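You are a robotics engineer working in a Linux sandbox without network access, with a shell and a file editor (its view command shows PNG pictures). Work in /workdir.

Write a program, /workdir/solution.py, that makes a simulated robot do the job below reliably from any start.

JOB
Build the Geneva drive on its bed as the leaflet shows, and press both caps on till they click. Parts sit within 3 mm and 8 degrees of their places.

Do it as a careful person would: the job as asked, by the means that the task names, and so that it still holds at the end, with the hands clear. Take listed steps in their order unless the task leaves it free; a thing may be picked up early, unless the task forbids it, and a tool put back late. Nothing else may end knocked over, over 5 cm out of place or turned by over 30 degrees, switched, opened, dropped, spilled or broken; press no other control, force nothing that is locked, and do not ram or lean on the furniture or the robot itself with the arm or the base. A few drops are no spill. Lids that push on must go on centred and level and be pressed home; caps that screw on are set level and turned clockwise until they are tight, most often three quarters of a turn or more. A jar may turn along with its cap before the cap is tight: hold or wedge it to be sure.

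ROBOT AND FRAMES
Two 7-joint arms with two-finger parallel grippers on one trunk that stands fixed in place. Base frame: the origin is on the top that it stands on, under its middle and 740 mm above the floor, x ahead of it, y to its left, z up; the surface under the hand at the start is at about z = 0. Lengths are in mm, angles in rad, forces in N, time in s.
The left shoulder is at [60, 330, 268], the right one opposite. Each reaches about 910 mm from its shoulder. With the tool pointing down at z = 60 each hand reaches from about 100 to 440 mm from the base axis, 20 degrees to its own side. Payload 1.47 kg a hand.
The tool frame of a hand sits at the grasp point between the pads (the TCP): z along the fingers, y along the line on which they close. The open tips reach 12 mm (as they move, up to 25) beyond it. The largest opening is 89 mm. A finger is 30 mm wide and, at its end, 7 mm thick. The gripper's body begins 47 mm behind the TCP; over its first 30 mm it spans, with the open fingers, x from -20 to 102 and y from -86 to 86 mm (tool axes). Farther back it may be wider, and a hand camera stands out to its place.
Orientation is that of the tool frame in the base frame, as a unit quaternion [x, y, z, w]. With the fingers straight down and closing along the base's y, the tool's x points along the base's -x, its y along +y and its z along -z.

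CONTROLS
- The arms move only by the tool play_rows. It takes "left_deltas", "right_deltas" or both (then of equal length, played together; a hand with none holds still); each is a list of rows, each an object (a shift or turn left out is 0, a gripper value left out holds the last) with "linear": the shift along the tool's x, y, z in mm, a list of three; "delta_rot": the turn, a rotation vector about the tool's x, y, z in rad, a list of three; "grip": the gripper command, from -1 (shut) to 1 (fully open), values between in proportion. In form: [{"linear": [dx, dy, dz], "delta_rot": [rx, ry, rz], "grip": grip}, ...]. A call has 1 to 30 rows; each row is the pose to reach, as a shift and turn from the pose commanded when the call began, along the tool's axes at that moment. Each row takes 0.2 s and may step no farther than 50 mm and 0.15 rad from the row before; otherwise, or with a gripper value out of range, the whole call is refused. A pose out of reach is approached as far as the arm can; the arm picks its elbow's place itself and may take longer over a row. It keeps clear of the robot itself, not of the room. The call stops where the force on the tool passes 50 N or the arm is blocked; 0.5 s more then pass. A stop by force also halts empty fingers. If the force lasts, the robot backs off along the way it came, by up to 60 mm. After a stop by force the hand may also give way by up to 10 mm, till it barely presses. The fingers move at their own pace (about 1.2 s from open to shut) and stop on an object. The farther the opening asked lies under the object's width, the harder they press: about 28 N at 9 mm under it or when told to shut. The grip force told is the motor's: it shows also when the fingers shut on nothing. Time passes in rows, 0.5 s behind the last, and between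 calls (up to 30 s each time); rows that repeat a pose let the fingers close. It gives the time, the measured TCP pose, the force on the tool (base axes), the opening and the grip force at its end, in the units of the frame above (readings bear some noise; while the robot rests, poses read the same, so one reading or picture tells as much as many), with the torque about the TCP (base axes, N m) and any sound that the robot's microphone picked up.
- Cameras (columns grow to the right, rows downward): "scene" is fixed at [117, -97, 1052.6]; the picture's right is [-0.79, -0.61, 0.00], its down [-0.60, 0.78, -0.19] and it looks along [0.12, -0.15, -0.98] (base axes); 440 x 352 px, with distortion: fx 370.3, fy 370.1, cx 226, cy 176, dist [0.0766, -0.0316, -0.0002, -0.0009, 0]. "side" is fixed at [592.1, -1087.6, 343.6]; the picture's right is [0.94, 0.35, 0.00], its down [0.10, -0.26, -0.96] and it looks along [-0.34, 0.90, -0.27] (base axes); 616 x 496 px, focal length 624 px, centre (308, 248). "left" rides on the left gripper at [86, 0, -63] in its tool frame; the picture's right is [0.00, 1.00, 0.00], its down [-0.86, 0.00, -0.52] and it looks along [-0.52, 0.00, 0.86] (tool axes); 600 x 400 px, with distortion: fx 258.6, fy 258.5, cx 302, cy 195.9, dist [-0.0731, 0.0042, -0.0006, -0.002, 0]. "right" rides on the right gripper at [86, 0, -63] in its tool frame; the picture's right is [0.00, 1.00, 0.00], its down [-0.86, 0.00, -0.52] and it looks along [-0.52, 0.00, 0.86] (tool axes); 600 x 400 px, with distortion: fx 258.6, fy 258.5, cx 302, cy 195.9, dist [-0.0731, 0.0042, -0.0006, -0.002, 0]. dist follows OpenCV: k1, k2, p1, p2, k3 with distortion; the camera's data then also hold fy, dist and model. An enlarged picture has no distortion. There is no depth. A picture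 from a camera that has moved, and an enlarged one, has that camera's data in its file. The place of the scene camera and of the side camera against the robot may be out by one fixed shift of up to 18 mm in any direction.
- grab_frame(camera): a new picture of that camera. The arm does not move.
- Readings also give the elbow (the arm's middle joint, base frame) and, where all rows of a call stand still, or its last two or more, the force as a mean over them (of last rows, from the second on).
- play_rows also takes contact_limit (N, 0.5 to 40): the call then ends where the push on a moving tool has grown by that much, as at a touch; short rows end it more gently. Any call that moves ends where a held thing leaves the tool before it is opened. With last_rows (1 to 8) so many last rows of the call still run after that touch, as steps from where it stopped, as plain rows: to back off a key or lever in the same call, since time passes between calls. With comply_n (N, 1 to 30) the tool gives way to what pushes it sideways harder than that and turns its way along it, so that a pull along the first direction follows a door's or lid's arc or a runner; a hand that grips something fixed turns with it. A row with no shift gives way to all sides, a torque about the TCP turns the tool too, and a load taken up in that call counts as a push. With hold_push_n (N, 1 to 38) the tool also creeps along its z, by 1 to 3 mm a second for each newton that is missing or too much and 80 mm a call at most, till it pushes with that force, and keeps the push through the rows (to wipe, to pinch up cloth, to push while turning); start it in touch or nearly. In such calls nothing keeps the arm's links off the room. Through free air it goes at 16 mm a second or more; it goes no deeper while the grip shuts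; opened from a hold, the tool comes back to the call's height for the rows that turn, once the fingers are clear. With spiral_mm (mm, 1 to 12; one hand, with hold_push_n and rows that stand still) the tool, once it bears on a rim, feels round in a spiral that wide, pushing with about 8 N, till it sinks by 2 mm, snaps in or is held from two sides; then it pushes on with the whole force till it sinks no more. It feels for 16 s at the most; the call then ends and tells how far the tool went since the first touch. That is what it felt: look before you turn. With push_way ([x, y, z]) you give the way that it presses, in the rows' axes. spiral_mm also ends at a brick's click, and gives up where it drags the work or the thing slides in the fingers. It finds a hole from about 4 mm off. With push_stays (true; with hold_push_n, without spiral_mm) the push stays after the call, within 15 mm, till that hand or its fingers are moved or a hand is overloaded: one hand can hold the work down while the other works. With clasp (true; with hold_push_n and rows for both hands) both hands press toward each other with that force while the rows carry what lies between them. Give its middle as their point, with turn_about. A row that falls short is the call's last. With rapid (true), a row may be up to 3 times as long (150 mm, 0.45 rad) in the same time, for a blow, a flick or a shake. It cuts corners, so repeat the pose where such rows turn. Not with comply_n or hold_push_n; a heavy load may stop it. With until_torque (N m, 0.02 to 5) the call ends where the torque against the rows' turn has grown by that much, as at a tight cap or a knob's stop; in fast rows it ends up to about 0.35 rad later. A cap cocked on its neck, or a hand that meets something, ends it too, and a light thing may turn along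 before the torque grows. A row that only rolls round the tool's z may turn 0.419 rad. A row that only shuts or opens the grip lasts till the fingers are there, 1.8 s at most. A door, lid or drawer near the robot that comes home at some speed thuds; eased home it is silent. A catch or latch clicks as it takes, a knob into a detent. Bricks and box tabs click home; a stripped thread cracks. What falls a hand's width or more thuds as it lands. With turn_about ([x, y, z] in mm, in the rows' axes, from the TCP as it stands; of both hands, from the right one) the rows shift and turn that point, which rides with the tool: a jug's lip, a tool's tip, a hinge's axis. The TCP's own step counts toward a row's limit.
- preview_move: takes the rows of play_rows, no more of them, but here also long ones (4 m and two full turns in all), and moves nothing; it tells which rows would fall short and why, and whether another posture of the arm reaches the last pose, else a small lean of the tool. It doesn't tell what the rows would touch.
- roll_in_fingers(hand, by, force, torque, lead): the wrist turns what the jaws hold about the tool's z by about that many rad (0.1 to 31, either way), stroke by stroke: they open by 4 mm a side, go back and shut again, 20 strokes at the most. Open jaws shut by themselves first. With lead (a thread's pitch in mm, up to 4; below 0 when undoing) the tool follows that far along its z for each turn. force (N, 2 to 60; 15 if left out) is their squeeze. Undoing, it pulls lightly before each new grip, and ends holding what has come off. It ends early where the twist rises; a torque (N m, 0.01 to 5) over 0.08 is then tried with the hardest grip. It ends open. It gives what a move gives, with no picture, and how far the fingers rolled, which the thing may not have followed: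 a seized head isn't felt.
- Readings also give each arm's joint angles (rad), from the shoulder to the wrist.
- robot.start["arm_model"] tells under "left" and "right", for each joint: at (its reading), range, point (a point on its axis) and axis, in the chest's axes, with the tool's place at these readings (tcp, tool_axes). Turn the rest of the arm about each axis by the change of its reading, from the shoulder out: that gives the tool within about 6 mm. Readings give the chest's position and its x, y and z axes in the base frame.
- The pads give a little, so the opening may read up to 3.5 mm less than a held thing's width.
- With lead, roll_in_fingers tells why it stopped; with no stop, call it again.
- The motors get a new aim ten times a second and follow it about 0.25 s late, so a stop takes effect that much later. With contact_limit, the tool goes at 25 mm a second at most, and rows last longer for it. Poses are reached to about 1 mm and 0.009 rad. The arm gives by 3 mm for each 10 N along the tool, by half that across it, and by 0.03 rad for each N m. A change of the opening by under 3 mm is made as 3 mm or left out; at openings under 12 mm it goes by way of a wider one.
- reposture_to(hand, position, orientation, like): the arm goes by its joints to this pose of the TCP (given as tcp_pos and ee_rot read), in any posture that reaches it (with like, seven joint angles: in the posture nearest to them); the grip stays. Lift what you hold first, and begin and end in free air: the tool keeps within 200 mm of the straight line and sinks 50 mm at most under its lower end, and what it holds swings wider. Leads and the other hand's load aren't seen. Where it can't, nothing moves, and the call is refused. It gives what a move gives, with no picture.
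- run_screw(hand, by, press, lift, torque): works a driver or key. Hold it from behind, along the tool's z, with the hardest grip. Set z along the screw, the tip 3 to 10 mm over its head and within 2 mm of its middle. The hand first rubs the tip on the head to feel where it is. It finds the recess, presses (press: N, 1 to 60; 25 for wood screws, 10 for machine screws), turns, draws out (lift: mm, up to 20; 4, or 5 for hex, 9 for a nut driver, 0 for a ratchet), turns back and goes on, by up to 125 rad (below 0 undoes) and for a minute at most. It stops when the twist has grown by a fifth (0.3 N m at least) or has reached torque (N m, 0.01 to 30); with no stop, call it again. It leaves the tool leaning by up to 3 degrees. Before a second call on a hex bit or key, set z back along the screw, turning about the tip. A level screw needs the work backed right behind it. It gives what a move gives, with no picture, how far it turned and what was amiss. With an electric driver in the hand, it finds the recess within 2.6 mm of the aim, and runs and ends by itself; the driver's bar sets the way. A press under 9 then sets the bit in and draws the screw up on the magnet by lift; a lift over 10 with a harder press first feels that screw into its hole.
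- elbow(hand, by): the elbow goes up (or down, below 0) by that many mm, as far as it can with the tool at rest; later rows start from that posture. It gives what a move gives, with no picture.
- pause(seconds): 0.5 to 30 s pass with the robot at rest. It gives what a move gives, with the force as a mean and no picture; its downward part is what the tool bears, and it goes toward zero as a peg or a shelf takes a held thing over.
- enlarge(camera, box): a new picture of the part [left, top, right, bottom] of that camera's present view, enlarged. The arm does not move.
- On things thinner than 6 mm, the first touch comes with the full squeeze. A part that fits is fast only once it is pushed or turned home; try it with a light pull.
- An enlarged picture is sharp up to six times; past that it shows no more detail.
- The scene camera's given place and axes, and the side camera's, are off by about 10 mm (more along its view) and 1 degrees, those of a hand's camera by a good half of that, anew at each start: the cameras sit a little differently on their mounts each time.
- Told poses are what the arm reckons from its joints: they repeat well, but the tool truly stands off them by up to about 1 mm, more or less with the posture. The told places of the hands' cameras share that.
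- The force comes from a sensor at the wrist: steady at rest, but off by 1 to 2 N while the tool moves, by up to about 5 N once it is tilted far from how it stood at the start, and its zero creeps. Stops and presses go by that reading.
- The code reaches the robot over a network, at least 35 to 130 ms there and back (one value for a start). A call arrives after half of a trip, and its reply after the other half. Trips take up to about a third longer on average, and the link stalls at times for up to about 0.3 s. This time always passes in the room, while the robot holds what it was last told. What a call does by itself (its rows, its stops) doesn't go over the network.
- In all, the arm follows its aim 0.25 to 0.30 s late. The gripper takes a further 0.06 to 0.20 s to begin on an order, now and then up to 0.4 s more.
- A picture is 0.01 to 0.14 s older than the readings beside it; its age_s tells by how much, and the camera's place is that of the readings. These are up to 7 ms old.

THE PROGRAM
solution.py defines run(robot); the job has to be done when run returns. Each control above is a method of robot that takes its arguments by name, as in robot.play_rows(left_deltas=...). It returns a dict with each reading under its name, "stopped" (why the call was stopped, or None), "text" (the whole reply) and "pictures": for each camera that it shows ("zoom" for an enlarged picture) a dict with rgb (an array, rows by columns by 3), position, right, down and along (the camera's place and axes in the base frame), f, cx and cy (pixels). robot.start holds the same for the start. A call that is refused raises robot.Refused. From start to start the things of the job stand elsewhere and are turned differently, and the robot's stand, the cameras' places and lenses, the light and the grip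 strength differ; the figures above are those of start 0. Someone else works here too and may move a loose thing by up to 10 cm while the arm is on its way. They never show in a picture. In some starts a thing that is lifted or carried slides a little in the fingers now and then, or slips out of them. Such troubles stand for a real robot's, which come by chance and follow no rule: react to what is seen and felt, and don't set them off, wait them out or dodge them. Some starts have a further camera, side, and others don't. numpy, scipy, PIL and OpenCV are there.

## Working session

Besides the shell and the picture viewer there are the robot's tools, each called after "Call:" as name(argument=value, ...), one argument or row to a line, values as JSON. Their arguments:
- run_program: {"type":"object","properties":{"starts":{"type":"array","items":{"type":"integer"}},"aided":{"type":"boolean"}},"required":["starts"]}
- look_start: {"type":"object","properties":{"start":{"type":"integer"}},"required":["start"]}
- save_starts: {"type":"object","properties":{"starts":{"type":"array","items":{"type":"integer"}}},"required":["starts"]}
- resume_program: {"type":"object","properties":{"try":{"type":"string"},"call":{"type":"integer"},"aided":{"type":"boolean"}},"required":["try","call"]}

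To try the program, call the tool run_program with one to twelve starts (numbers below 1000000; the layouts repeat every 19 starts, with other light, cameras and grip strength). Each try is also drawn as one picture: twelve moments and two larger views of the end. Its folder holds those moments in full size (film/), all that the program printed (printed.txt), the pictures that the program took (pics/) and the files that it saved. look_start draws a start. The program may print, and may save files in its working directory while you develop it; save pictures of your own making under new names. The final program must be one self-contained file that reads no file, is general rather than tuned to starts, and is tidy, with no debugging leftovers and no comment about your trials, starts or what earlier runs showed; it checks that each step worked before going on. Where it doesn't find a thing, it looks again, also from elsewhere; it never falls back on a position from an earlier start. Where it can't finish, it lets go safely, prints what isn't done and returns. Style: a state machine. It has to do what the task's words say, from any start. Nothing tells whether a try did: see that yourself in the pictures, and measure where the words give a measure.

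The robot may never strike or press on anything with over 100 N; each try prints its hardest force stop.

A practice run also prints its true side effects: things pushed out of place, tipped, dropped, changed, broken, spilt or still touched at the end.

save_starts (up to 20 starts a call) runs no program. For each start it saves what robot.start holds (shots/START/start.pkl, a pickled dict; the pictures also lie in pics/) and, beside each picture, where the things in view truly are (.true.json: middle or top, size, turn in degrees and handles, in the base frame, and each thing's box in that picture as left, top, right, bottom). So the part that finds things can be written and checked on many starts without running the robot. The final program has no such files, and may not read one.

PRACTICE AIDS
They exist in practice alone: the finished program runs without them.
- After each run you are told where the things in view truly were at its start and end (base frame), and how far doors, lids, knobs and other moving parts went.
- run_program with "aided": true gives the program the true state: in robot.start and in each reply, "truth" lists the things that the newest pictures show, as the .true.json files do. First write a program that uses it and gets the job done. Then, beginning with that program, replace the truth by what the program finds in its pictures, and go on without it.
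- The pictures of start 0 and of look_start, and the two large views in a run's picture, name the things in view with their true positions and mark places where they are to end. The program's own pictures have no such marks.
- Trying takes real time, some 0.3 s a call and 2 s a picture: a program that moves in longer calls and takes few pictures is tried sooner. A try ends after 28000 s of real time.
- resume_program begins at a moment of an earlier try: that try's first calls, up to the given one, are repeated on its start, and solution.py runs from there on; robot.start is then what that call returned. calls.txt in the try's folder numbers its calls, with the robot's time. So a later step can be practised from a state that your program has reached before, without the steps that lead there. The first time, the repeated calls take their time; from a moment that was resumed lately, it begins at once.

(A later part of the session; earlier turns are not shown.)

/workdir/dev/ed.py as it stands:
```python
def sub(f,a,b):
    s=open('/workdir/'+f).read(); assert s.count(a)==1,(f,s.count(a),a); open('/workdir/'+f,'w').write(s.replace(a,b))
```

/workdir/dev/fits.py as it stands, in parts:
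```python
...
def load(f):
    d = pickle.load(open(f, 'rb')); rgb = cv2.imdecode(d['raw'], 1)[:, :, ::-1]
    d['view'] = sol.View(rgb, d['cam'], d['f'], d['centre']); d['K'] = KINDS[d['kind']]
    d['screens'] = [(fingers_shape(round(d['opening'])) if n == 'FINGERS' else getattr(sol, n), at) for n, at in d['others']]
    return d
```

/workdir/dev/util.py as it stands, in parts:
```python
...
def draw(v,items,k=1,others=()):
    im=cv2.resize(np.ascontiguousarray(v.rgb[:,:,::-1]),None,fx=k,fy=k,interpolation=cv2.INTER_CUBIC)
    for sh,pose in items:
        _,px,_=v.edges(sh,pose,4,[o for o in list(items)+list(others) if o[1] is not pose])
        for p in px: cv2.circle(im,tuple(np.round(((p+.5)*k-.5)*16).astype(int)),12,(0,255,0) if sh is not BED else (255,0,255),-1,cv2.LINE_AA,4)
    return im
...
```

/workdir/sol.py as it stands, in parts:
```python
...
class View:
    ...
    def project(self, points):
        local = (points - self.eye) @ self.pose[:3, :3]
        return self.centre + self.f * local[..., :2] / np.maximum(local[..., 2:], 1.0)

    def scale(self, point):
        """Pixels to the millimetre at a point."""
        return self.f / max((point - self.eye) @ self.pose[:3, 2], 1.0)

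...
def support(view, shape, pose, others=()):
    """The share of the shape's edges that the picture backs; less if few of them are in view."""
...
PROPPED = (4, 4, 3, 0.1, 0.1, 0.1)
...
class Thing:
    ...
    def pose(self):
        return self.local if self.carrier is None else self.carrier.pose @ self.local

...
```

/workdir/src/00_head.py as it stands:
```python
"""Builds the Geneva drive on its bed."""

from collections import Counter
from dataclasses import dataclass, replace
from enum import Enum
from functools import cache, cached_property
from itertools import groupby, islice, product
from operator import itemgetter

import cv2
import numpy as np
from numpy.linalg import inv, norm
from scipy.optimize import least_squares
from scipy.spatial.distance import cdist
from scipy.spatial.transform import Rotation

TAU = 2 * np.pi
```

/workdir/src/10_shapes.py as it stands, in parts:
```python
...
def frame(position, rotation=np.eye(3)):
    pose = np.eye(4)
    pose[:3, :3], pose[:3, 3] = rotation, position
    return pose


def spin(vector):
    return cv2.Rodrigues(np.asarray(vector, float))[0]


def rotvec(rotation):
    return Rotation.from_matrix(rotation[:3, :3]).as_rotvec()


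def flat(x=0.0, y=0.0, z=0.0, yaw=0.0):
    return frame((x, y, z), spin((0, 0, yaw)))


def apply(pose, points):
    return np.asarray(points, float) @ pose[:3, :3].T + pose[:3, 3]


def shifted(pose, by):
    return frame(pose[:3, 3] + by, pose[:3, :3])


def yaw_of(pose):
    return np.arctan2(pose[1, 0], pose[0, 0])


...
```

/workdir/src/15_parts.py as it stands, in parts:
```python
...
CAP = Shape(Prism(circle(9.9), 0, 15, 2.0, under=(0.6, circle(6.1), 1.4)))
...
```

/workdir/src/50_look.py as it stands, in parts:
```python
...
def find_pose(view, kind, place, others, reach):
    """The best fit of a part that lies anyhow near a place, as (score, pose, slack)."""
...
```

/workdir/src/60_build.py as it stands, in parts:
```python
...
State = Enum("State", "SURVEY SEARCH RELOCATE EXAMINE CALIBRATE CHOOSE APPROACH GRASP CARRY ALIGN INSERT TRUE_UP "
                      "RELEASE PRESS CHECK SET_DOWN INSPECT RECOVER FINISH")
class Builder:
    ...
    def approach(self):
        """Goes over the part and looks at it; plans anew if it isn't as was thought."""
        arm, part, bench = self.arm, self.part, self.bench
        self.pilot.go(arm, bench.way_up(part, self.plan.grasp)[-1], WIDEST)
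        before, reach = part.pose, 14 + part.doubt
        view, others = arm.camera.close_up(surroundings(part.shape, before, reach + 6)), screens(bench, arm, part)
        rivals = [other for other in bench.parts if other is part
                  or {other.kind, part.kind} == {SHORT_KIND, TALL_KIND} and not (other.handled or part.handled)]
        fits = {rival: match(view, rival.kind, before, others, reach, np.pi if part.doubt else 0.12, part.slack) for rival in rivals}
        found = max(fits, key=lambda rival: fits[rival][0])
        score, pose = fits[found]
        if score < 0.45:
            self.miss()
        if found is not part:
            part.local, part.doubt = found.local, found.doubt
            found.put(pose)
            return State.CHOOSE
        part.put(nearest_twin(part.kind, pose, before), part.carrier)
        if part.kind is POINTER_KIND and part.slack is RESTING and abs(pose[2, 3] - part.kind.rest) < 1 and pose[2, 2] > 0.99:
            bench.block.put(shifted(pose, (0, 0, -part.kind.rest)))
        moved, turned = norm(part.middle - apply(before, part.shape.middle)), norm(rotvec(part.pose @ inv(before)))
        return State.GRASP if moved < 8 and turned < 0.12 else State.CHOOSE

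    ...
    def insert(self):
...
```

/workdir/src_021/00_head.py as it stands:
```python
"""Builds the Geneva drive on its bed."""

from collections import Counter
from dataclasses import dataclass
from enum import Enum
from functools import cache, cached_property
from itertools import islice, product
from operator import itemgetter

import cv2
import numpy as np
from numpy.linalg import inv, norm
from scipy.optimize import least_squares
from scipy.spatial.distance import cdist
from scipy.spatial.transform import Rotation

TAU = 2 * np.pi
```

```bash
cd /workdir; cat src/50_look.py src/32_move.py; cat dev/wrap.py; cat dev/fits.py dev/pl.py
```

```text
# ------------------------------------------------------------------ looking


def screens(bench, arm, thing):
    """What may hide a thing from an arm's camera."""
    near = [other for other in (bench.bed, bench.block, *bench.parts)
            if other.known and other is not thing and norm(other.middle - thing.middle) < other.shape.radius + thing.shape.radius + 60]
    return [(fingers_shape(round(arm.opening)), arm.pose)] + [(other.shape, other.pose) for other in near]


def surroundings(shape, pose, reach):
    corners = apply(pose, shape.corners)
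    return np.vstack([corners + step for step in reach * np.array([(1, 0, 0), (-1, 0, 0), (0, 1, 0), (0, -1, 0)])])


def weigh_range(view, shape, seen, expected, slack):
    """Moves a fitted pose along the line of sight toward the expected one, as a thing's size tells its range only roughly."""
    middle = apply(seen, shape.middle)
    ray, error = middle - view.eye, middle - apply(expected, shape.middle)
    weighed = ray / np.square(slack[:3])
    return shifted(seen, -ray * (weighed @ error) / (weighed @ ray + (shape.radius / 0.2) ** 2))


def match(view, kind, pose, others, reach, turn, slack=RESTING):
    """The best fit of a thing within reach mm and turn rad of a pose, as (score, pose)."""
    shape, turn = kind.shape, min(turn, kind.period / 2)
    turns = np.linspace(-turn, turn, 2 * round(turn / 0.06) + 1) if turn > 0.03 else [0]

    def fitted(start):
        end = refine(view, shape, start, slack, others)
        return support(view, shape, end, others), end

    ranges = (-1.8, -0.9, 0, 0.9, 1.8) if slack[2] > 3 else [0]
    toward = unit(view.eye - apply(pose, shape.middle))
    poses = [shifted(pose @ flat(yaw=yaw), toward * step * slack[2]) for yaw in turns for step in ranges]
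    starts = [start for _, start in sweep(view, shape, poses, reach, others, 55)[:3]]
    coarse = view.reduced(int(np.clip(shape.radius * view.scale(pose[:3, 3]) / 50, 1, 4)))
    starts += [refine(coarse, shape, start, slack, others) for start in starts[:2]]
    best = max(map(fitted, [pose, *starts]), key=itemgetter(0))
    if len(turns) > 1 and kind is not BED_KIND:
        centred = frame(best[1][:3, 3], pose[:3, :3])
        turned = [centred @ flat(yaw=yaw) for yaw in np.arange(-turn, turn, 0.03)]
        turned.sort(key=lambda start: -support(coarse, shape, start, others))
        best = max([best, *map(fitted, turned[:2])], key=itemgetter(0))
    return best[0], weigh_range(view, shape, best[1], pose, slack)


def locate(bench, arm, thing, reach, turn=0.0, slack=RESTING):
    """Looks closely at a thing and corrects its pose; tells whether it is there."""
    view = arm.camera.close_up(surroundings(thing.shape, thing.pose, reach + 6))
    score, pose = match(view, thing.kind, thing.pose, screens(bench, arm, thing), reach, turn, slack)
    if score > 0.45:
        thing.put(pose, thing.carrier)
    return score > 0.45


def leaning(down):
    """The least turn that makes a direction point down."""
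    axis = np.cross(down, FOOT)
    return spin(np.arctan2(norm(axis), np.dot(down, FOOT)) * (unit(axis) if axis.any() else np.array([0, 1, 0])))


def find_pose(view, kind, place, others, reach):
    """The best fit of a part that lies anyhow near a place, as (score, pose, slack)."""
    shape, pixel = kind.shape, view.project(place)
    coarse = view.reduced(int(np.clip(shape.radius * view.scale(place) / 35, 1, 6)))

    def fits(downs, floor, slack, count):
        poses = []
        for down in downs:
            stance = shape.standing(leaning(down))
            x, y, _ = view.on_plane(pixel, floor + apply(stance, shape.middle)[2])[0]
            poses += [flat(x, y, floor, yaw) @ stance for yaw in (kind.turns(0.1) if down in (FOOT, TOP) else np.arange(0, TAU, 0.1))]
        for _, start in sweep(view, shape, poses, reach, (), 30)[:count]:
            pose = refine(view, shape, refine(coarse, shape, start, slack, others), slack, others)
            yield support(view, shape, pose, others), weigh_range(view, shape, pose, start, slack), slack

    floors = {0} | {round(at[2, 3] + prism.z1) for other, at in others[1:] for prism in other.prisms
                    if (prism.high - prism.low)[:2].min() > 35 and gap_to_boxes(Shape(prism), at, np.array([(*place[:2], at[2, 3] + prism.z1, 0)])) < 25}
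    stances = [FOOT, *kind.sides]
    best = max((fit for down in stances for floor in floors for fit in fits([down], floor, RESTING, 3)), key=itemgetter(0))
    if best[0] < 0.75:
        stances += [(np.sin(lean) * np.cos(way), np.sin(lean) * np.sin(way), -np.cos(lean))
                    for lean in (0.25, 0.5, 0.75) for way in kind.turns(0.25 / lean)]
        propped = max((fit for floor in (4, 22, 42) for fit in fits(stances, floor, PROPPED, 5)), key=itemgetter(0))
        if propped[0] > best[0] + 0.08:
            return propped
    return best


def chart_of(bench, view):
    """A wide picture's chart, without the robot."""
    chart = Chart(view, np.vstack([MAST] + [arm.balls(arm.joints) for arm in bench.arms]))
    for arm in bench.arms:
        for prism in fingers_shape(round(arm.opening)).prisms:
            chart.cover(Shape(prism), arm.pose)
    return chart


def suspect(bench, view, part):
    """Where a wide picture shows a patch of a part's colour that nothing else accounts for; or None."""
    chart = chart_of(bench, view)
    likeness = chart.likeness(part.kind.tint)
    if bench.leaflet.known:
        chart.cover(LEAFLET, bench.leaflet.pose @ LEAFLET_LEAN)
    alike = [(Shape(prism), thing.pose) for thing in bench.things() for prism in thing.shape.prisms
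             if chart.sample(likeness, apply(thing.pose, prism.top_points(3))).mean() > 0.4]
    for shape, pose in alike:
        chart.cover(shape, pose)
    return next((place for place in chart.spots(part.kind, likeness, 6) if not part.misses(place)), None)


def take_stock(bench, view, wanted, doubt):
    """Searches a wide picture for the wanted things, and for loose ones that are no longer where they were."""
    chart = chart_of(bench, view)
    if not bench.leaflet.known or bench.leaflet.doubt > doubt + 4:
        score, pose = chart.leaflet()
        if score > 1.1:
            bench.leaflet.put(pose, doubt=doubt + 4)
    if bench.leaflet.known:
        chart.cover(LEAFLET, bench.leaflet.pose @ LEAFLET_LEAN)
    for thing in bench.things():
        if thing in wanted and chart.is_bare(thing.shape, thing.pose):
            thing.forget()
        else:
            chart.cover(thing.shape, thing.pose)
    for thing in sorted(wanted, key=lambda thing: SEARCH_ORDER.index(thing.kind)):
        for score, pose in [] if thing.known else chart.candidates(thing.kind):
            if score > 0.53 and thing.misses(apply(pose, thing.shape.middle)) < 2:
                thing.put(pose, doubt=doubt)
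                chart.cover(thing.shape, pose)
                if thing.kind is POINTER_KIND and not thing.handled:
                    bench.block.put(shifted(pose, (0, 0, -thing.kind.rest)), doubt=doubt)
                    chart.cover(BLOCK, bench.block.pose)
                break


def align_scene(bench, camera, view):
    """Corrects the scene camera's place by the bed, whose pose is known well; tells whether that worked."""
    others = [(thing.shape, thing.pose) for thing in bench.parts if thing.fitted]
    score, pose = match(view, BED_KIND, bench.bed.pose, others, 60, 0.06, (15, 15, 12, 0.015, 0.015, 0.03))
    if score < 0.45:
        return False
    step = inv(view.pose) @ bench.bed.pose @ inv(pose) @ view.pose
    view.pose, camera.fix = view.pose @ step, camera.fix @ step
    return True


def fit_mount(sightings, bed):
    """From pairs of a told camera place and the bed's pose before that camera: the camera's fix, the bed's pose, each misfit."""
    marks = np.vstack([np.c_[rectangle(200, 120), np.full(4, 15)], [(CRANK_POST, 0, 76), (STAR_POST, 0, 76)]])
    trust = np.r_[np.full(3, 0.2), np.full(3, 80), np.array([1, 1, 100]) / (0.7 + bed.doubt)]

    def unpack(figures):
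        return frame(figures[:3], spin(figures[3:6])), bed.pose @ flat(figures[6], figures[7], 0, figures[8])

    def errors(figures):
        fix, place = unpack(figures)
        return np.array([apply(told @ fix @ seen, marks) - apply(place, marks) for told, seen in sightings])

    best = least_squares(lambda figures: np.r_[errors(figures).ravel(), figures * trust], np.zeros(9),
                         x_scale=[1, 1, 1, 0.005, 0.005, 0.005, 1, 1, 0.005]).x
    return *unpack(best), np.abs(errors(best)).max((1, 2))


def straight(start, end, step=45.0):
    """Poses along a straight line, each within a row's reach of the one before."""
    shift, turn = end[:3, 3] - start[:3, 3], rotvec(end @ inv(start))
    count = int(max(norm(shift) / step, norm(turn) / 0.14)) + 1
    return [nudged(start, np.r_[shift, turn] * k / count, start[:3, 3]) for k in range(1, count + 1)]


class Arm:
    """One arm with its gripper and camera."""

    def __init__(self, robot, side):
        self.robot, self.side = robot, side
        self.linkage = Linkage(robot.start["arm_model"][side], np.array(robot.start["chest position"]))
        self.camera = Camera(robot, side)
        self.mount = inv(self.tool_pose(robot.start)) @ self.camera.whole.pose
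        self.calibrated = self.stowed = self.clicked = False
        self.barred = []    # poses that the robot has refused to take
        self.rest = self.linkage.forward(STOWED)[0]
        self.read(robot.start)

    def tool_pose(self, reply):
        return frame(reply[self.side + "_tcp_pos"], Rotation.from_quat(reply[self.side + "_ee_rot"]).as_matrix())

    def read(self, reply):
        self.pose, self.reply = self.tool_pose(reply), reply
        self.joints = np.array(reply[self.side + "_joint angles"])
        self.opening = reply[self.side + "_opening"]
        self.clicked |= "snap" in str(reply.get("heard"))
        self.camera.whole.pose = self.pose @ self.mount @ self.camera.fix

    def balls(self, joints):
        return np.vstack([self.linkage.column, self.linkage.balls(joints)])

    def polar(self):
        """Where the tool is, with its yaw counted the way the wrist is wound."""
        polar = self.linkage.polar(self.pose)
        wound = -self.linkage.sense[6] * self.joints[6]
        polar[3] = wound + wrap(polar[3] - wound)
        return polar

    def swing(self, *stations):
        """Poses from here through the polar stations."""
        poses, stations = [], [self.polar(), *stations]
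        for a, b in zip(stations, stations[1:]):
            way = b - a
            length = norm([way[0] * max(a[1], b[1]), way[1], way[2]])
            count = int(max(length / 45, norm([way[0] + way[3], norm(way[4:])]) / 0.135, abs(way[3]) / 0.2)) + 1
            poses += [self.linkage.from_polar(a + way * k / count) for k in range(1, count + 1)]
        return poses

    def rows(self, poses, **grip):
        rows, turn = [], np.zeros(3)
        for step in inv(self.pose) @ poses:
            short = rotvec(step)
            turn = min(short, short - TAU * unit(short), key=lambda other: norm(other - turn))
            rows.append({"linear": step[:3, 3].tolist(), "delta_rot": turn.tolist(), **grip})
        return {self.side + "_deltas": rows}

    def can(self, poses):
        """Asks the robot whether it would get through the poses."""
        sample = poses[::-(len(poses) // 30 + 1)][::-1]
        return "fall short" not in self.robot.preview_move(**self.rows(sample))["text"]

    def play(self, poses, opening=None, **options):
        """Runs through the poses; tells whether it got to the last without being stopped."""
        grip = {} if opening is None else {"grip": float(np.clip(2 * opening / WIDEST - 1, -1, 1))}
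        for k in range(0, len(poses), 20):
            batch = poses[k:k + 20]
            way = norm(batch[-1][:3, 3] - self.pose[:3, 3])
            self.read(self.robot.play_rows(**self.rows(batch, **grip), **options))
            miss = inv(self.pose) @ batch[-1]
            if self.reply["stopped"] or norm(miss[:3, 3]) > 4 + 0.02 * way or norm(rotvec(miss)) > 0.05:
                return False
        return True

    def move(self, pose, step=45.0, **options):
        return self.play(straight(self.pose, pose, step), **options)

    def lift(self, by, **options):
        return self.move(shifted(self.pose, (0, 0, by)), **options)

    def grip(self, opening):
        self.play([self.pose] * 2, opening)

    def wait(self, seconds):
        self.read(self.robot.pause(seconds=seconds))

    def holds(self, width):
        return -4.5 < self.opening - width < 2.5

    def repose(self, pose, joints):
        self.read(self.robot.reposture_to(hand=self.side, position=pose[:3, 3].tolist(), like=list(map(float, joints)),
                                          orientation=Rotation.from_matrix(pose[:3, :3]).as_quat().tolist()))

    @property
    def twisted(self):
        """Whether the wrist has turned over, which costs much of the arm's reach."""
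        return abs(self.joints[4]) > TAU / 4

    def raise_elbow(self):
        """Puts the elbow back on top if it has sunk to one side."""
        upright = self.linkage.posture(self.pose)
        if upright is None or self.linkage.forward(upright)[1][3, 2] > self.linkage.forward(self.joints)[1][3, 2] + 15:
            self.read(self.robot.elbow(hand=self.side, by=200))


# ======== dev wrapper
import pickle, time, traceback
np.set_printoptions(precision=1, suppress=True, linewidth=250)
LOG = open("log.txt", "w"); SHOTS = []; CTX = dict(clock=0, call=0, truth=None, state="", B=None, n=0)
def log(*a): print(f"{CTX['clock']:6.1f} #{CTX['call']}", *a, file=LOG, flush=True)
NM = {'bed':'drive bed','star wheel':'star wheel','crank wheel':'crank wheel','dial':'index dial','handle':'crank handle','pointer':'dial pointer','tall collar':'tall collar','short collar':'short collar','cap':'post cap','roller':'pin roller'}
KNOWN = ("clock", "text", "pictures", "stopped", "truth", "chest position", "chest axes")
T0 = time.time()
def guard():
    if CTX["clock"] > 2500 or CTX["call"] > 2000 or time.process_time() > 1200: log("GUARD"); raise SystemError("dev guard")
def rel():
    B = CTX["B"]; p = B.bench.held
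    if not p or CTX["state"] not in ("insert", "release", "align"): return ""
    pose = B.arm.tool_pose(CTX["r"]) @ p.local; d = pose[:3, 3] - p.home[:3, 3]
    return f"rel {d @ pointing_down(yaw_of(B.arm.pose)) * (1, 1, -1)} {np.degrees(rotvec(pose @ inv(B.goal())))}"
class Spy:
    def __init__(s, r): s._r = r; s.start = r.start; s.Refused = r.Refused
    def __getattr__(s, name):
        f = getattr(s._r, name)
        def call(**k):
            r = f(**k); guard(); CTX["call"] += 1; CTX["r"] = r; CTX["clock"] = r.get("clock", CTX["clock"])
            if r.get("truth"): CTX["truth"] = r["truth"]
            if name == "enlarge": return r
            if name == "preview_move":
                if "fall short" in r["text"]: log("   PREV", r["text"][r["text"].find("("):][:150])
                return r
            h = k.get("hand") or ("left" if "left_deltas" in k else "right" if "right_deltas" in k else CTX["B"].arm.side)
            rows = k.get(h + "_deltas", [])
            extra = {a: b for a, b in r.items() if a not in KNOWN and not a.startswith(("left_", "right_")) and "allow a turn" not in a}
            opts = {a: b for a, b in k.items() if "deltas" not in a and a not in ("hand", "position", "orientation", "like", "push_way")}
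            g = lambda key: np.array(r.get(h + key, []))
            log("  ", name[:4], h[0], len(rows), np.array(rows[-1]["linear"]) if rows else "", opts or "", "p", g("_tcp_pos"), "F", g("_mean force") if h + "_mean force" in r else g("_ft_force"), "T", g("_ft_torque") * 100, "o", g("_opening"), f"q5 {g('_joint angles')[4]:.1f}" if abs(g("_joint angles")[4]) > 0.6 else "", (r.get("stopped") or "").replace("; the commanded pose is now the measured one", "").replace("the force on the tool changed by as much as was asked", "LIMIT"), {a: b for a, b in extra.items() if "stopped" not in a} or "", rel())
            return r
        return call
def truth_err(kind, pose):
    T = [t for t in CTX["truth"] or [] if t["name"] == NM.get(kind.name)]
    if not T: return ""
    m = apply(pose, kind.shape.middle); t = min(T, key=lambda t: norm(m - t["centre"]))
    dy = np.degrees(wrap(yaw_of(pose) - np.radians(t["yaw"]) - np.pi * (kind in (CRANK_KIND, HANDLE_KIND)), kind.period)) if kind.period else 0
    return f"err {m - t['centre']} {dy:.1f} tilt {t['tilt']}"
_match = match
def match(view, kind, pose, others, *a, **k):
    t = time.process_time(); sc, p = _match(view, kind, pose, others, *a, **k); CTX["n"] += 1
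    log(f"  fit{CTX['n']} {kind.name} {sc:.2f} moved", apply(p, kind.shape.middle) - apply(pose, kind.shape.middle), np.degrees(rotvec(p @ inv(pose))), truth_err(kind, p), f"{time.process_time() - t:.1f}s")
    im = np.ascontiguousarray(np.clip(view.rgb, 0, 255).astype(np.uint8)[:, :, ::-1]); raw = cv2.imencode(".png", im)[1]
    for q in view.edges(kind.shape, p, 6, others)[1]: cv2.circle(im, tuple(np.round(q * 16).astype(int)), 14, (0, 255, 0), -1, cv2.LINE_AA, 4)
    cv2.putText(im, f"{CTX['n']} {CTX['state']} {kind.name} {sc:.2f}", (5, 22), 0, 0.75, (255, 255, 0), 2); cv2.imwrite(f"fit{CTX['n']:03d}.jpg", im)
    B = CTX["B"]
    pickle.dump(dict(raw=raw, cam=view.pose, f=view.f, centre=view.centre, kind=kind.name, start=pose, pose=p, args=a, kw=k, state=CTX["state"], truth=CTX["truth"], tool=B.arm.pose if B.arm else None, opening=B.arm.opening if B.arm else None,
                     others=[(next((n for n, v in globals().items() if v is s and n.isupper()), "FINGERS"), at) for s, at in others]), open(f"fit{CTX['n']:03d}.pkl", "wb"))
    return sc, p
_fit_mount = fit_mount
def fit_mount(*a):
    r = _fit_mount(*a); log("  mount", r[0][:3, 3], np.degrees(rotvec(r[0])), "misfit", r[2], truth_err(BED_KIND, r[1])); return r
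_take_stock = take_stock
def take_stock(bench, view, wanted, doubt):
    old = {t: t.local for t in wanted}; _take_stock(bench, view, wanted, doubt); wanted = [t for t in wanted if t.local is None or t.local is not old[t]]; CTX["n"] += 1; cv2.imwrite(f"fit{CTX['n']:03d}.jpg", np.clip(view.rgb, 0, 255).astype(np.uint8)[:, :, ::-1])
    log(f"  stock{CTX['n']}", "; ".join(t.kind.name + " " + (truth_err(t.kind, t.pose)[4:].replace(" tilt 0", "") or str(t.middle) if t.known else "MISSING " + str([(q["centre"], q["tilt"]) for q in CTX["truth"] or [] if q["name"] == NM[t.kind.name]])) for t in wanted))
def traced(name):
    f = getattr(Builder, name)
    def g(self):
        CTX["state"] = name; CTX["B"] = self
        extra = ""
        if name == "approach": extra = f"{self.plan.arm.side} pick {self.plan.arm.linkage.polar(self.part.pose @ self.plan.grasp)[[1, 3, 5]] * (1, 57.3, 57.3)} place {self.plan.arm.linkage.polar(self.plan.goal @ self.plan.grasp)[[1, 3]] * (1, 57.3)}"
        log(name.upper(), self.part.kind.name if self.part else "", extra)
        try: return f(self)
        except Exception as e: log("!!", type(e).__name__, e); raise
    setattr(Builder, name, g)
for s in State:
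    traced(s.name.lower())
_run = run
def run(robot):
    CTX["truth"] = robot.start.get("truth"); _run(Spy(robot)); log("END", time.process_time())
from util import *
import sol, glob
KINDS = {k.name: k for k in SEARCH_ORDER}
def load(f):
    d = pickle.load(open(f, 'rb')); rgb = cv2.imdecode(d['raw'], 1)[:, :, ::-1]
    d['view'] = sol.View(rgb, d['cam'], d['f'], d['centre']); d['K'] = KINDS[d['kind']]
    d['screens'] = [(fingers_shape(round(d['opening'])) if n == 'FINGERS' else getattr(sol, n), at) for n, at in d['others']]
    return d
from util import *
from tab import truth
import sys
class FR:
    def __init__(s,st): s.start=st
NM={'bed':'drive bed','star wheel':'star wheel','crank wheel':'crank wheel','dial':'index dial','handle':'crank handle','pointer':'dial pointer','tall collar':'tall collar','short collar':'short collar','cap':'post cap','roller':'pin roller'}
def mypose(t,kind):
    p=flat(0,0,0,np.radians(t['yaw'])+np.pi*(kind in(CRANK_KIND,HANDLE_KIND))); p[:3,3]=np.array(t['centre'])-p[:3,:3]@kind.shape.middle; p[2,3]=kind.rest; return p
def setup(s):
    r=FR(pickle.load(open(f'shots/{s}/start.pkl','rb'))); arms=[Arm(r,h) for h in('right','left')]; B=Bench(arms); T=truth(s)
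    for th in [B.bed]+B.parts:
        t=[t for t in T if t['name']==NM[th.kind.name]][0]; T.remove(t); th.put(mypose(t,th.kind))
    B.block.put(shifted(B.parts[7].pose,(0,0,-8)))
    t=min([t for t in T if t['name']=='leaflet'],key=lambda t:norm(t['centre'])); B.leaflet.put(flat(*t['centre'][:2],0,np.radians(t['yaw']))@flat(0,-96),doubt=4)
    return B,arms
if __name__=='__main__':
  for s in map(int,sys.argv[1:]):
    B,arms=setup(s); o=[]; t0=time.time()
    for p in B.parts:
        order=[B.main_arm,B.other(B.main_arm)]
        pl=Planner(B,p,order).plan()
        if pl and not pl.final: o.append('STAGE')
        if pl is None: o.append(p.kind.name[:5]+':NONE')
        else:
            a=pl.arm; tilt=np.degrees(a.linkage.polar(p.pose@pl.grasp)[5])
            h1=B.way_up(p,pl.grasp)[-1]; h2=shifted(pl.goal@pl.grasp,(0,0,B.cruise-pl.goal[2,3]))
            a.pose=a.rest; a.joints=STOWED; r1=next(B.room(a).routes(h1,89),None)
            a.pose=h1; a.joints=a.linkage.posture(h1); p.put(h1@inv(pl.grasp),a); r2=next(B.room(a).routes(h2,pl.grip.width,p),None)
            o.append(f"{p.kind.name[:5]}:{a.side[0]}{tilt:.0f}/{pl.opening-pl.grip.width:.0f}"+('k' if pl.grip.x else '')+('' if r1 else '!1')+('!2' if not r2 else f'^{max(q[2,3] for q in r2):.0f}' if max(q[2,3] for q in r2)>max(h1[2,3],h2[2,3])+1 else ''))
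        p.put(p.home,p.base); p.fitted=True
    print(s,' '.join(x for x in o if ':r0/1' not in x or '!' in x or '^' in x),f'{time.time()-t0:.0f}s',flush=True)
```

```bash
cd /workdir; cat dev/ed.py dev/util.py build.sh dbuild.sh dev/m.py dev/s.py dev/l.sh; cat src/30_arm.py; ls runs | tail -30
```

```text
def sub(f,a,b):
    s=open('/workdir/'+f).read(); assert s.count(a)==1,(f,s.count(a),a); open('/workdir/'+f,'w').write(s.replace(a,b))
import sys; sys.path.insert(0,'/workdir')
import pickle, cv2, numpy as np, time
from sol import *
from mont import mont
np.set_printoptions(precision=2, suppress=True, linewidth=200)
def mkview(z):
    U,_,Vt=np.linalg.svd(np.array([z['right'],z['down'],z['along']]).T)
    return View(z['rgb'],frame(z['position'],U@Vt),z['f'],(z['cx'],z['cy']))
def draw(v,items,k=1,others=()):
    im=cv2.resize(np.ascontiguousarray(v.rgb[:,:,::-1]),None,fx=k,fy=k,interpolation=cv2.INTER_CUBIC)
    for sh,pose in items:
        _,px,_=v.edges(sh,pose,4,[o for o in list(items)+list(others) if o[1] is not pose])
        for p in px: cv2.circle(im,tuple(np.round(((p+.5)*k-.5)*16).astype(int)),12,(0,255,0) if sh is not BED else (255,0,255),-1,cv2.LINE_AA,4)
    return im
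SH={'drive bed':BED,'short collar':SHORT_COLLAR,'tall collar':TALL_COLLAR,'crank wheel':CRANK,'pin roller':ROLLER,'star wheel':STAR,'crank handle':HANDLE,'index dial':DIAL,'dial pointer':POINTER,'post cap':CAP,'pointer block':BLOCK}
def truepose(t,sh=None):
    sh=sh or SH[t['name']]; p=flat(0,0,0,np.radians(t['yaw']))
    p[:3,3]=np.array(t['centre'])-p[:3,:3]@sh.middle; p[2,3]=t['foot_top_z'][0]; return p
#!/bin/sh
cd /workdir; cat src/*.py > solution.py; cp solution.py sol.py
#!/bin/sh
cd /workdir; ./build.sh; cat sol.py dev/wrap.py > solution.py; python3 -m pyflakes sol.py 2>/dev/null; python3 -c "import sol"
# montage: python3 dev/m.py rundir n1 n2 ... -> v/m.jpg
import sys, cv2, numpy as np, glob
d = sys.argv[1]
if not d.startswith('runs'): d = glob.glob(f'runs/{d}*')[0]
ims = [cv2.resize(cv2.imread(f'{d}/fit{int(n):03d}.jpg'), (600, 400)) for n in sys.argv[2:]]
c = 2 if len(ims) <= 4 else 3
while len(ims) % c: ims.append(np.zeros_like(ims[0]))
cv2.imwrite('v/m.jpg', np.vstack([np.hstack(ims[i:i + c]) for i in range(0, len(ims), c)]))
# summary of runs: python3 dev/s.py RUN [all]
import sys, glob, re, numpy as np
np.set_printoptions(precision=1, suppress=True, linewidth=200)
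for d in sorted(glob.glob(f'/workdir/runs/{sys.argv[1]}_*'), key=lambda d: int(d.split('start')[-1])):
    L = open(d + '/log.txt').read().splitlines(); o = []; part = ''; state = ''; last = None; ins = []; sp = ''
    for l in L:
        m = re.match(r' *([\d.]+) #(\d+) ([A-Z]{3,}) ?(.*)', l)
        if m:
            if m[3] == 'RELEASE' and last: ins.append(part[:4] + sp + '(%.1f,%.1f,%.1f)' % tuple(last)); sp = ''
            state = m[3]
            if state == 'APPROACH': part = m[4]
        r = re.search(r'rel \[([^]]*)\]', l)
        if r: last = list(map(float, r[1].split()))
        if 'spiral' in l: sp += '@'
        if 'hold_push_n\': 4' in l: sp += '~'
        if '!!' in l or 'MISSING' in l or 'thud' in l or 'mount' in l and 'misfit' in l and len(sys.argv) > 2: o.append(re.sub(' +', ' ', l)[:260] if 'thud' not in l else l[:12] + ' thud ' + part[:12] + ' ' + re.search(r' p \[[^]]*\]', l)[0])
    print(d.split('start')[-1], 'END' if 'END' in L[-1] else 'CRASH', L[-1].split()[0], ' '.join(ins)); print(*('     ' + x + '\n' for x in o), end='')
#!/bin/sh
# dev/l.sh RUN FROM TO : compact log between clock times
awk -v a=$2 -v b=$3 '$1>=a && $1<=b' /workdir/runs/$1*/log.txt | sed -e 's/  */ /g' -e 's/\[ /[/g' -e "s/'//g" -e 's/contact_limit/lim/' -e 's/stopped in row/stop/' -e 's/(\(left\|right\) hand)//' -e 's/ [0-9.]*s$//' -e 's/ T \[[^]]*\]//' | cut -c1-${4:-200}


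# ------------------------------------------------------------------ the robot's body

WIDEST = 89.0
STOWED = np.array([-2.85, 0, 1.28, 1.2, 0, np.pi - 1.2, 0])    # hand out at the side, shoulder housing turned away
MAST = np.array([(0, 0, 25, 55), (0, 0, 70, 45), (45, 0, 100, 35), (0, 0, 100, 35), (-50, 0, 105, 35)]
                + [(-0.2 * (z - 100), 0, z, 25) for z in range(130, 900, 30)], float)


def tip_reach(opening):
    """How far the fingertips stand beyond the tool's centre; they swing back as the jaws open."""
    return (55 ** 2 - (opening / 2 - 9) ** 2) ** 0.5 - 29.8


def blocks(boxes):
    return Shape(*(Prism(rectangle(x1 - x0, y1 - y0, (x0 + x1) / 2, (y0 + y1) / 2), z0, z1) for x0, x1, y0, y1, z0, z1 in boxes))


@cache
def fingers_shape(opening):
    """The two fingers with their links, in the tool's frame."""
    tip, half = tip_reach(opening), opening / 2
    links = ((15, half, half + 7, tip - 42, tip), (10, half + 5, half + 14, tip - 50, tip - 8),
             (14, half + 2, half + 24, tip - 60, tip - 35), (12, half, max(half + 42, 60), -70, tip - 52))
    return blocks((-width, width, *sorted((side * inner, side * outer)), z0, z1)
                  for side in (-1, 1) for width, inner, outer, z0, z1 in links)


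@cache
def hand_shape(opening):
    """The whole gripper with its camera."""
    body = blocks([(-20, 20, -60, 60, -77, -47), (-38, 38, -62, 62, -175, -77), (-62, -30, -20, 20, -120, -70),
                   (68, 106, -16, 16, -100, -47), (30, 72, -8, 8, -125, -70)])
    return Shape(*body.prisms, *fingers_shape(opening).prisms)


def gap_to_boxes(shape, pose, balls):
    """The least distance between a shape's bounding boxes and some balls (x, y, z, radius)."""
    balls = balls[norm(balls[:, :3] - apply(pose, shape.middle), axis=1) < shape.radius + balls[:, 3] + 30]
    points = (balls[:, None, :3] - pose[:3, 3]) @ pose[:3, :3]
    beyond = np.abs(points - shape.boxes[0]) - shape.boxes[1]
    distance = norm(np.maximum(beyond, 0), axis=2) + np.minimum(beyond.max(2), 0)
    return (distance - balls[:, 3:]).min(initial=30.0)


def gap_between(first, second):
    return (cdist(first[:, :3], second[:, :3]) - first[:, 3:] - second[:, 3]).min(initial=1e3)


class Linkage:
    """One arm's joints."""

    def __init__(self, model, chest):
        self.at = np.array(model["at"])
        self.low, self.high = np.array(model["range"]).T
        self.points, self.axes = np.array(model["point"]) + chest, unit(np.array(model["axis"]))
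        self.tool = frame(np.array(model["tcp"]) + chest, Rotation.from_matrix(np.array(model["tool_axes"]).T).as_matrix())
        self.shoulder = self.points[0]
        self.sense = np.sign(self.forward(np.zeros(7))[2].sum(1))
        self.column = np.array([(*self.shoulder[:2], z, 63 if z < 30 else 55) for z in range(0, 280, 30)])

    def forward(self, joints):
        pose, points, axes = np.eye(4), np.empty((7, 3)), np.empty((7, 3))
        for k, (point, axis) in enumerate(zip(self.points, self.axes)):
            points[k], axes[k] = pose[:3, :3] @ point + pose[:3, 3], pose[:3, :3] @ axis
            turn = spin(axis * (joints[k] - self.at[k]))
            pose = pose @ frame(point - turn @ point, turn)
        return pose @ self.tool, points, axes

    def solve(self, pose, joints, upright=False):
        """Joints near the given ones that reach the pose, with the elbow on top if upright; else None."""
        joints = np.array(joints, float)
        for _ in range(25):
            tool, points, axes = self.forward(joints)
            error = np.r_[(pose[:3, 3] - tool[:3, 3]) / 300, cv2.Rodrigues(pose[:3, :3] @ tool[:3, :3].T)[0][:, 0]]
            jacobian = np.r_[np.cross(axes, tool[:3, 3] - points).T / 300, axes.T]
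            if upright:
                error, jacobian = np.r_[error, -joints[2]], np.r_[jacobian, np.eye(7)[2:3]]
            if np.abs(error).max() < 1e-3:
                return joints if ((joints > self.low + 0.06) & (joints < self.high - 0.06)).all() else None
            step = jacobian.T @ np.linalg.solve(jacobian @ jacobian.T + 1e-4 * np.eye(len(error)), error)
            joints += step * min(1.0, 0.5 / np.abs(step).max())
        return None

    def polar(self, pose):
        """A tool pose as bearing and distance from the shoulder, height, yaw against the bearing, and lean."""
        east, north, _ = pose[:3, 3] - self.shoulder
        bearing = np.arctan2(north, east)
        yaw = np.arctan2(pose[0, 1], -pose[1, 1])
        return np.r_[bearing, np.hypot(east, north), pose[2, 3], wrap(yaw - bearing), rotvec(pointing_down(yaw).T @ pose[:3, :3])]

    def from_polar(self, polar):
        bearing, distance, z, yaw = polar[:4]
        position = self.shoulder + distance * np.array([np.cos(bearing), np.sin(bearing), 0])
        return frame((*position[:2], z), pointing_down(yaw + bearing) @ spin(polar[4:]))

    def posture(self, pose):
        """The joints for a pose with the elbow on top, or None."""
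        east, north, _ = apply(pose, (0, 0, -270)) - self.shoulder
        bearing, distance = np.arctan2(north, east), min(np.hypot(east, north), 690)
        seed = np.array([bearing, (distance - 400) / 260, 0, 1.9 - (distance - 450) / 270, 0, 1.0, -self.polar(pose)[3]])
        return self.solve(pose, seed * self.sense, upright=True)

    def balls(self, joints):
        """Balls that cover the links from the shoulder to the wrist."""
        tool, points, axes = self.forward(joints)
        shoulder, elbow, wrist = points[1], points[3], points[5]
        _, housing, upper, hinge, fore, across, _ = axes * self.sense[0]    # the arms are mirror images
        bow = -across
        runs = [(shoulder + 70 * housing, shoulder + 110 * upper + 70 * housing, 52),
                (shoulder + 130 * upper + 35 * housing, shoulder + 190 * upper, 52), (shoulder + 190 * upper, elbow, 52),
                (elbow - 55 * hinge, wrist - 260 * fore - 30 * hinge, 48), (wrist - 260 * fore, wrist - 170 * fore, 48),
                (wrist - 170 * fore + 40 * bow, wrist - 60 * fore + 85 * bow, 38), (wrist + 70 * bow, wrist, 46),
                (wrist, apply(tool, (0, 0, -265)), 46), (apply(tool, (0, 0, -275)), apply(tool, (0, 0, -165)), 44)]
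        return np.vstack([np.c_[np.linspace(a, b, 4), np.full(4, radius)] for a, b, radius in runs])
016_start2
016_start3
016_start4
016_start5
016_start6
016_start7
017_start16
017_start18
018_start0
018_start1
018_start2
018_start3
018_start4
018_start5
018_start6
018_start7
019_start2
020_start2
021_start10
021_start11
021_start12
021_start13
021_start14
021_start15
021_start2
021_start3
021_start5
021_start6
021_start8
021_start9
```

```bash
cd /workdir; python3 - <<'E'
import sys; sys.path.insert(0,'dev')
from ed import sub
sub('src/00_head.py','''def yaw_of(pose):''','''def turned(pose, yaw):
    return frame(pose[:3, 3], spin((0, 0, yaw)) @ pose[:3, :3])


def yaw_of(pose):''')
sub('src/50_look.py','shifted(pose @ flat(yaw=yaw), toward','shifted(turned(pose, yaw), toward')
sub('src/50_look.py','''        turned = [centred @ flat(yaw=yaw) for yaw in np.arange(-turn, turn, 0.03)]
        turned.sort(key=lambda start: -support(coarse, shape, start, others))
        best = max([best, *map(fitted, turned[:2])], key=itemgetter(0))''','''        starts = [turned(centred, yaw) for yaw in np.arange(-turn, turn, 0.03)]
        starts.sort(key=lambda start: -support(coarse, shape, start, others))
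        best = max([best, *map(fitted, starts[:2])], key=itemgetter(0))''')
sub('src/60_build.py','''        moved, turned = norm(part.middle - apply(before, part.shape.middle)), norm(rotvec(part.pose @ inv(before)))
        return State.GRASP if moved < 8 and turned < 0.12 else State.CHOOSE''','''        shift, turn = norm(part.middle - apply(before, part.shape.middle)), norm(rotvec(part.pose @ inv(before)))
        return State.GRASP if shift < 8 and turn < 0.12 else State.CHOOSE''')
E
./dbuild.sh
dev/l.sh 021_start5 395 470 170 | grep -v "play\|elbo\|repo" | head -50
cat > dev/fp.py <<'E'
from fits import *
import sys
ims=[]
for a in sys.argv[1:]:
    r,n=a.split(':'); d=load(f'runs/{r}/fit{int(n):03d}.pkl'); K=d['K']; v=d['view']
    t=time.time(); sc,p,sl=find_pose(v,K,apply(d['start'],K.shape.middle),d['screens'],20)
    T=[q for q in d['truth'] or [] if norm(np.array(q['centre'])-apply(p,K.shape.middle))<25]
    print(a,K.name,f'{sc:.2f}',apply(p,K.shape.middle),'up',p[:3,2],'propped' if sl is PROPPED else '',f'{time.time()-t:.1f}s',[(q['name'],q['centre'],q['tilt']) for q in T])
    ims.append(cv2.resize(draw(v,[(K.shape,p)],1,d['screens']),(600,400)))
c=2 if len(ims)<=4 else 3
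while len(ims)%c: ims.append(0*ims[0])
cv2.imwrite('v/m.jpg',np.vstack([np.hstack(ims[i:i+c]) for i in range(0,len(ims),c)]))
E
python3 dev/fp.py 021_start5:95 021_start5:96 021_start5:98 021_start5:99
```

```text
 396.4 #313 fit90 cap 0.78 moved [-0.1 -0.1 0.6] [0.1 0.7 0.6] err [-0.6 0.2 0.1] 0.0 tilt 0
 396.4 #314 fit91 bed 0.87 moved [0.2 -1. 0. ] [0. 0. -0.] err [0.6 -0.9 1.5] 0.1 tilt 0
 396.4 #314 ALIGN cap 
 399.1 #318 fit92 cap 0.67 moved [0. -0.1 -0.3] [0. -0. -0.2] err [-1.2 0.5 0.2] 0.0 tilt 1
 399.1 #319 fit93 bed 0.87 moved [-0.1 0.1 0. ] [0. 0. -0.] err [0.5 -0.9 1.5] 0.1 tilt 0
 399.1 #319 INSERT cap 
 403.9 #322 fit94 cap 0.56 moved [0.4 0.4 -0.3] [1.8 3.3 -0.1] err [-1.1 -0.1 -0.5] 0.0 tilt 7
 403.9 #322 RELEASE cap 
 407.0 #324 PRESS cap 
 418.0 #331 CHOOSE cap 
 418.0 #331 APPROACH cap right pick [470.1 4.3 0. ] place [334.1 -0.1]
 421.2 #334 fit95 cap 0.85 moved [0.2 1.6 -0. ] [-0. 0. 0.8] err [-0.1 -0.6 -0.5] 0.0 tilt 0
 421.2 #334 GRASP cap 
 427.8 #338 fit96 cap 0.73 moved [-0.3 0.2 0. ] [0. 0. -5.] err [-0.4 -0.4 -0.5] 0.0 tilt 0
 432.0 #341 !! Trouble stop 7 : the held thing left the tool; the commanded pose is now the measured one
 432.0 #341 RECOVER cap 
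 434.1 #342 paus r 0 {seconds: 1.5} p [528.3 -363.4 113.9] F [-0. -0.1 -0.4] o 9.5 
 436.7 #344 RELOCATE cap 
 438.4 #350 stock97 cap [-0.6 0. -0.5] 0.0 tilt 180
 438.4 #350 CHOOSE cap 
 438.4 #350 APPROACH cap right pick [420.3 -9.7 0. ] place [334.1 -0.1]
 441.7 #353 fit98 cap 0.77 moved [0.1 -0.5 -0. ] [0. 0. 0.9] err [-0.5 -0.4 -0.5] 0.0 tilt 180
 441.7 #353 GRASP cap 
 448.2 #357 fit99 cap 0.47 moved [-1.3 0.3 0. ] [0. 0. -2.] err [-1.8 -0.1 -0.5] 0.0 tilt 180
 452.7 #360 CARRY cap 
 455.0 #363 fit100 cap 0.66 moved [0.1 0.1 0.6] [-0.3 1.3 0.8] err [-1.2 -1.3 0.9] 0.0 tilt 180
 455.0 #364 fit101 bed 0.70 moved [0.1 0.6 -0. ] [-0. -0. -0.] err [0.6 -0.2 1.5] 0.1 tilt 0
 455.0 #364 ALIGN cap 
 457.8 #368 fit102 cap 0.66 moved [0.2 -0.1 0.1] [-0.1 -0. 0.2] err [-1.6 -0.5 0.3] 0.0 tilt 179
 457.8 #369 fit103 bed 0.67 moved [-0. -0.1 0. ] [0. -0. -0.] err [0.5 -0.3 1.5] 0.1 tilt 0
 457.8 #369 INSERT cap 
 462.9 #373 fit104 cap 0.68 moved [0.1 -0.1 -0.2] [-0.3 0.6 -0.5] err [-1. -1.1 0.5] 0.0 tilt 180
 462.9 #374 fit105 bed 0.67 moved [-0. -0. -0.] [-0. -0. 0.] err [0.5 -0.3 1.5] 0.1 tilt 0
 468.0 #378 fit106 cap 0.67 moved [0.1 0. 0.4] [-0.7 1.1 0.3] err [-1. -0.6 0.7] 0.0 tilt 180
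 468.0 #379 fit107 bed 0.68 moved [0. -0.1 0. ] [-0. -0. -0.] err [0.5 -0.4 1.5] 0.0 tilt 0
021_start5:95 cap 0.85 [ 528.89 -363.61    7.5 ] up [0. 0. 1.]  0.3s [('post cap', [529.0, -363.0, 8.0], 0)]
021_start5:96 cap 0.83 [ 529.88 -363.46    8.78] up [ 0.02 -0.    1.  ] propped 1.5s [('post cap', [529.0, -363.0, 8.0], 0)]
021_start5:98 cap 0.76 [ 478.5 -369.4    7.5] up [ 0. -0.  1.]  0.2s [('post cap', [479.0, -369.0, 8.0], 180)]
021_start5:99 cap 0.72 [ 480.35 -370.04    9.13] up [-0.01 -0.01 -1.  ] propped 1.7s [('post cap', [479.0, -369.0, 8.0], 180)]Traceback (most recent call last):
  File "<stdin>", line 3, in <module>
  File "/workdir/dev/ed.py", line 2, in sub
    s=open('/workdir/'+f).read(); assert s.count(a)==1,(f,s.count(a),a); open('/workdir/'+f,'w').write(s.replace(a,b))
                                         ^^^^^^^^^^^^^
AssertionError: ('src/00_head.py', 0, 'def yaw_of(pose):')
```

View /workdir/v/m.jpg

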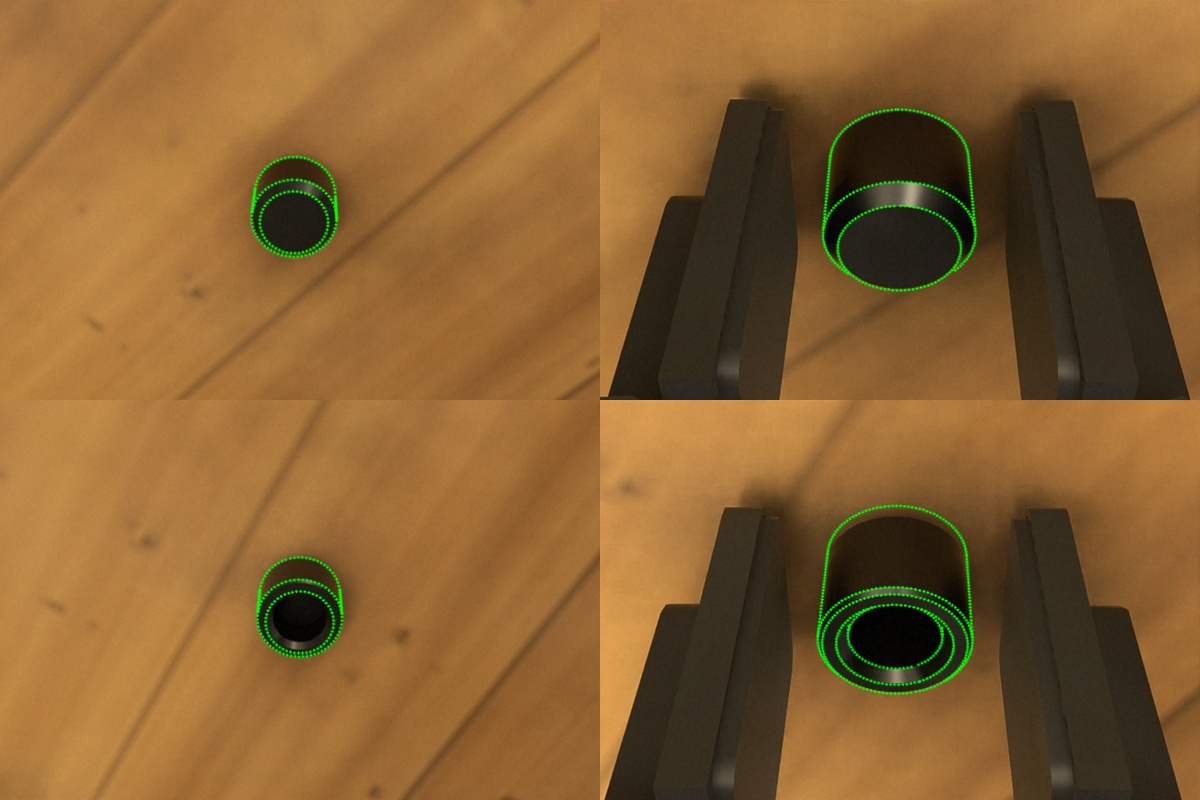

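```bash
cd /workdir; grep -n "def yaw_of" src/*.py; python3 - <<'E'
import sys; sys.path.insert(0,'dev')
from fits import *
ims=[]
for n in (95,96,98,99):
    d=load(f'runs/021_start5/fit{n:03d}.pkl'); v=d['view']; c=v.project(apply(d['pose'],CAP.middle)); s=v.scale(d['pose'][:3,3])*18
    M=np.array([[200/s,0,200-c[0]*200/s],[0,200/s,200-c[1]*200/s]])
    im=cv2.warpAffine(np.ascontiguousarray(v.rgb[:,:,::-1]),M,(400,400),flags=cv2.INTER_CUBIC)
    ims.append((255*(im/255.)**0.55).astype(np.uint8)); print(n,v.scale(d['pose'][:3,3]))
cv2.imwrite('v/a.jpg',np.hstack(ims))
E
```

```text
src/10_shapes.py:30:def yaw_of(pose):
95 4.075769946926595
96 6.905607894885348
98 4.06616405166701
99 6.86086464299232
```

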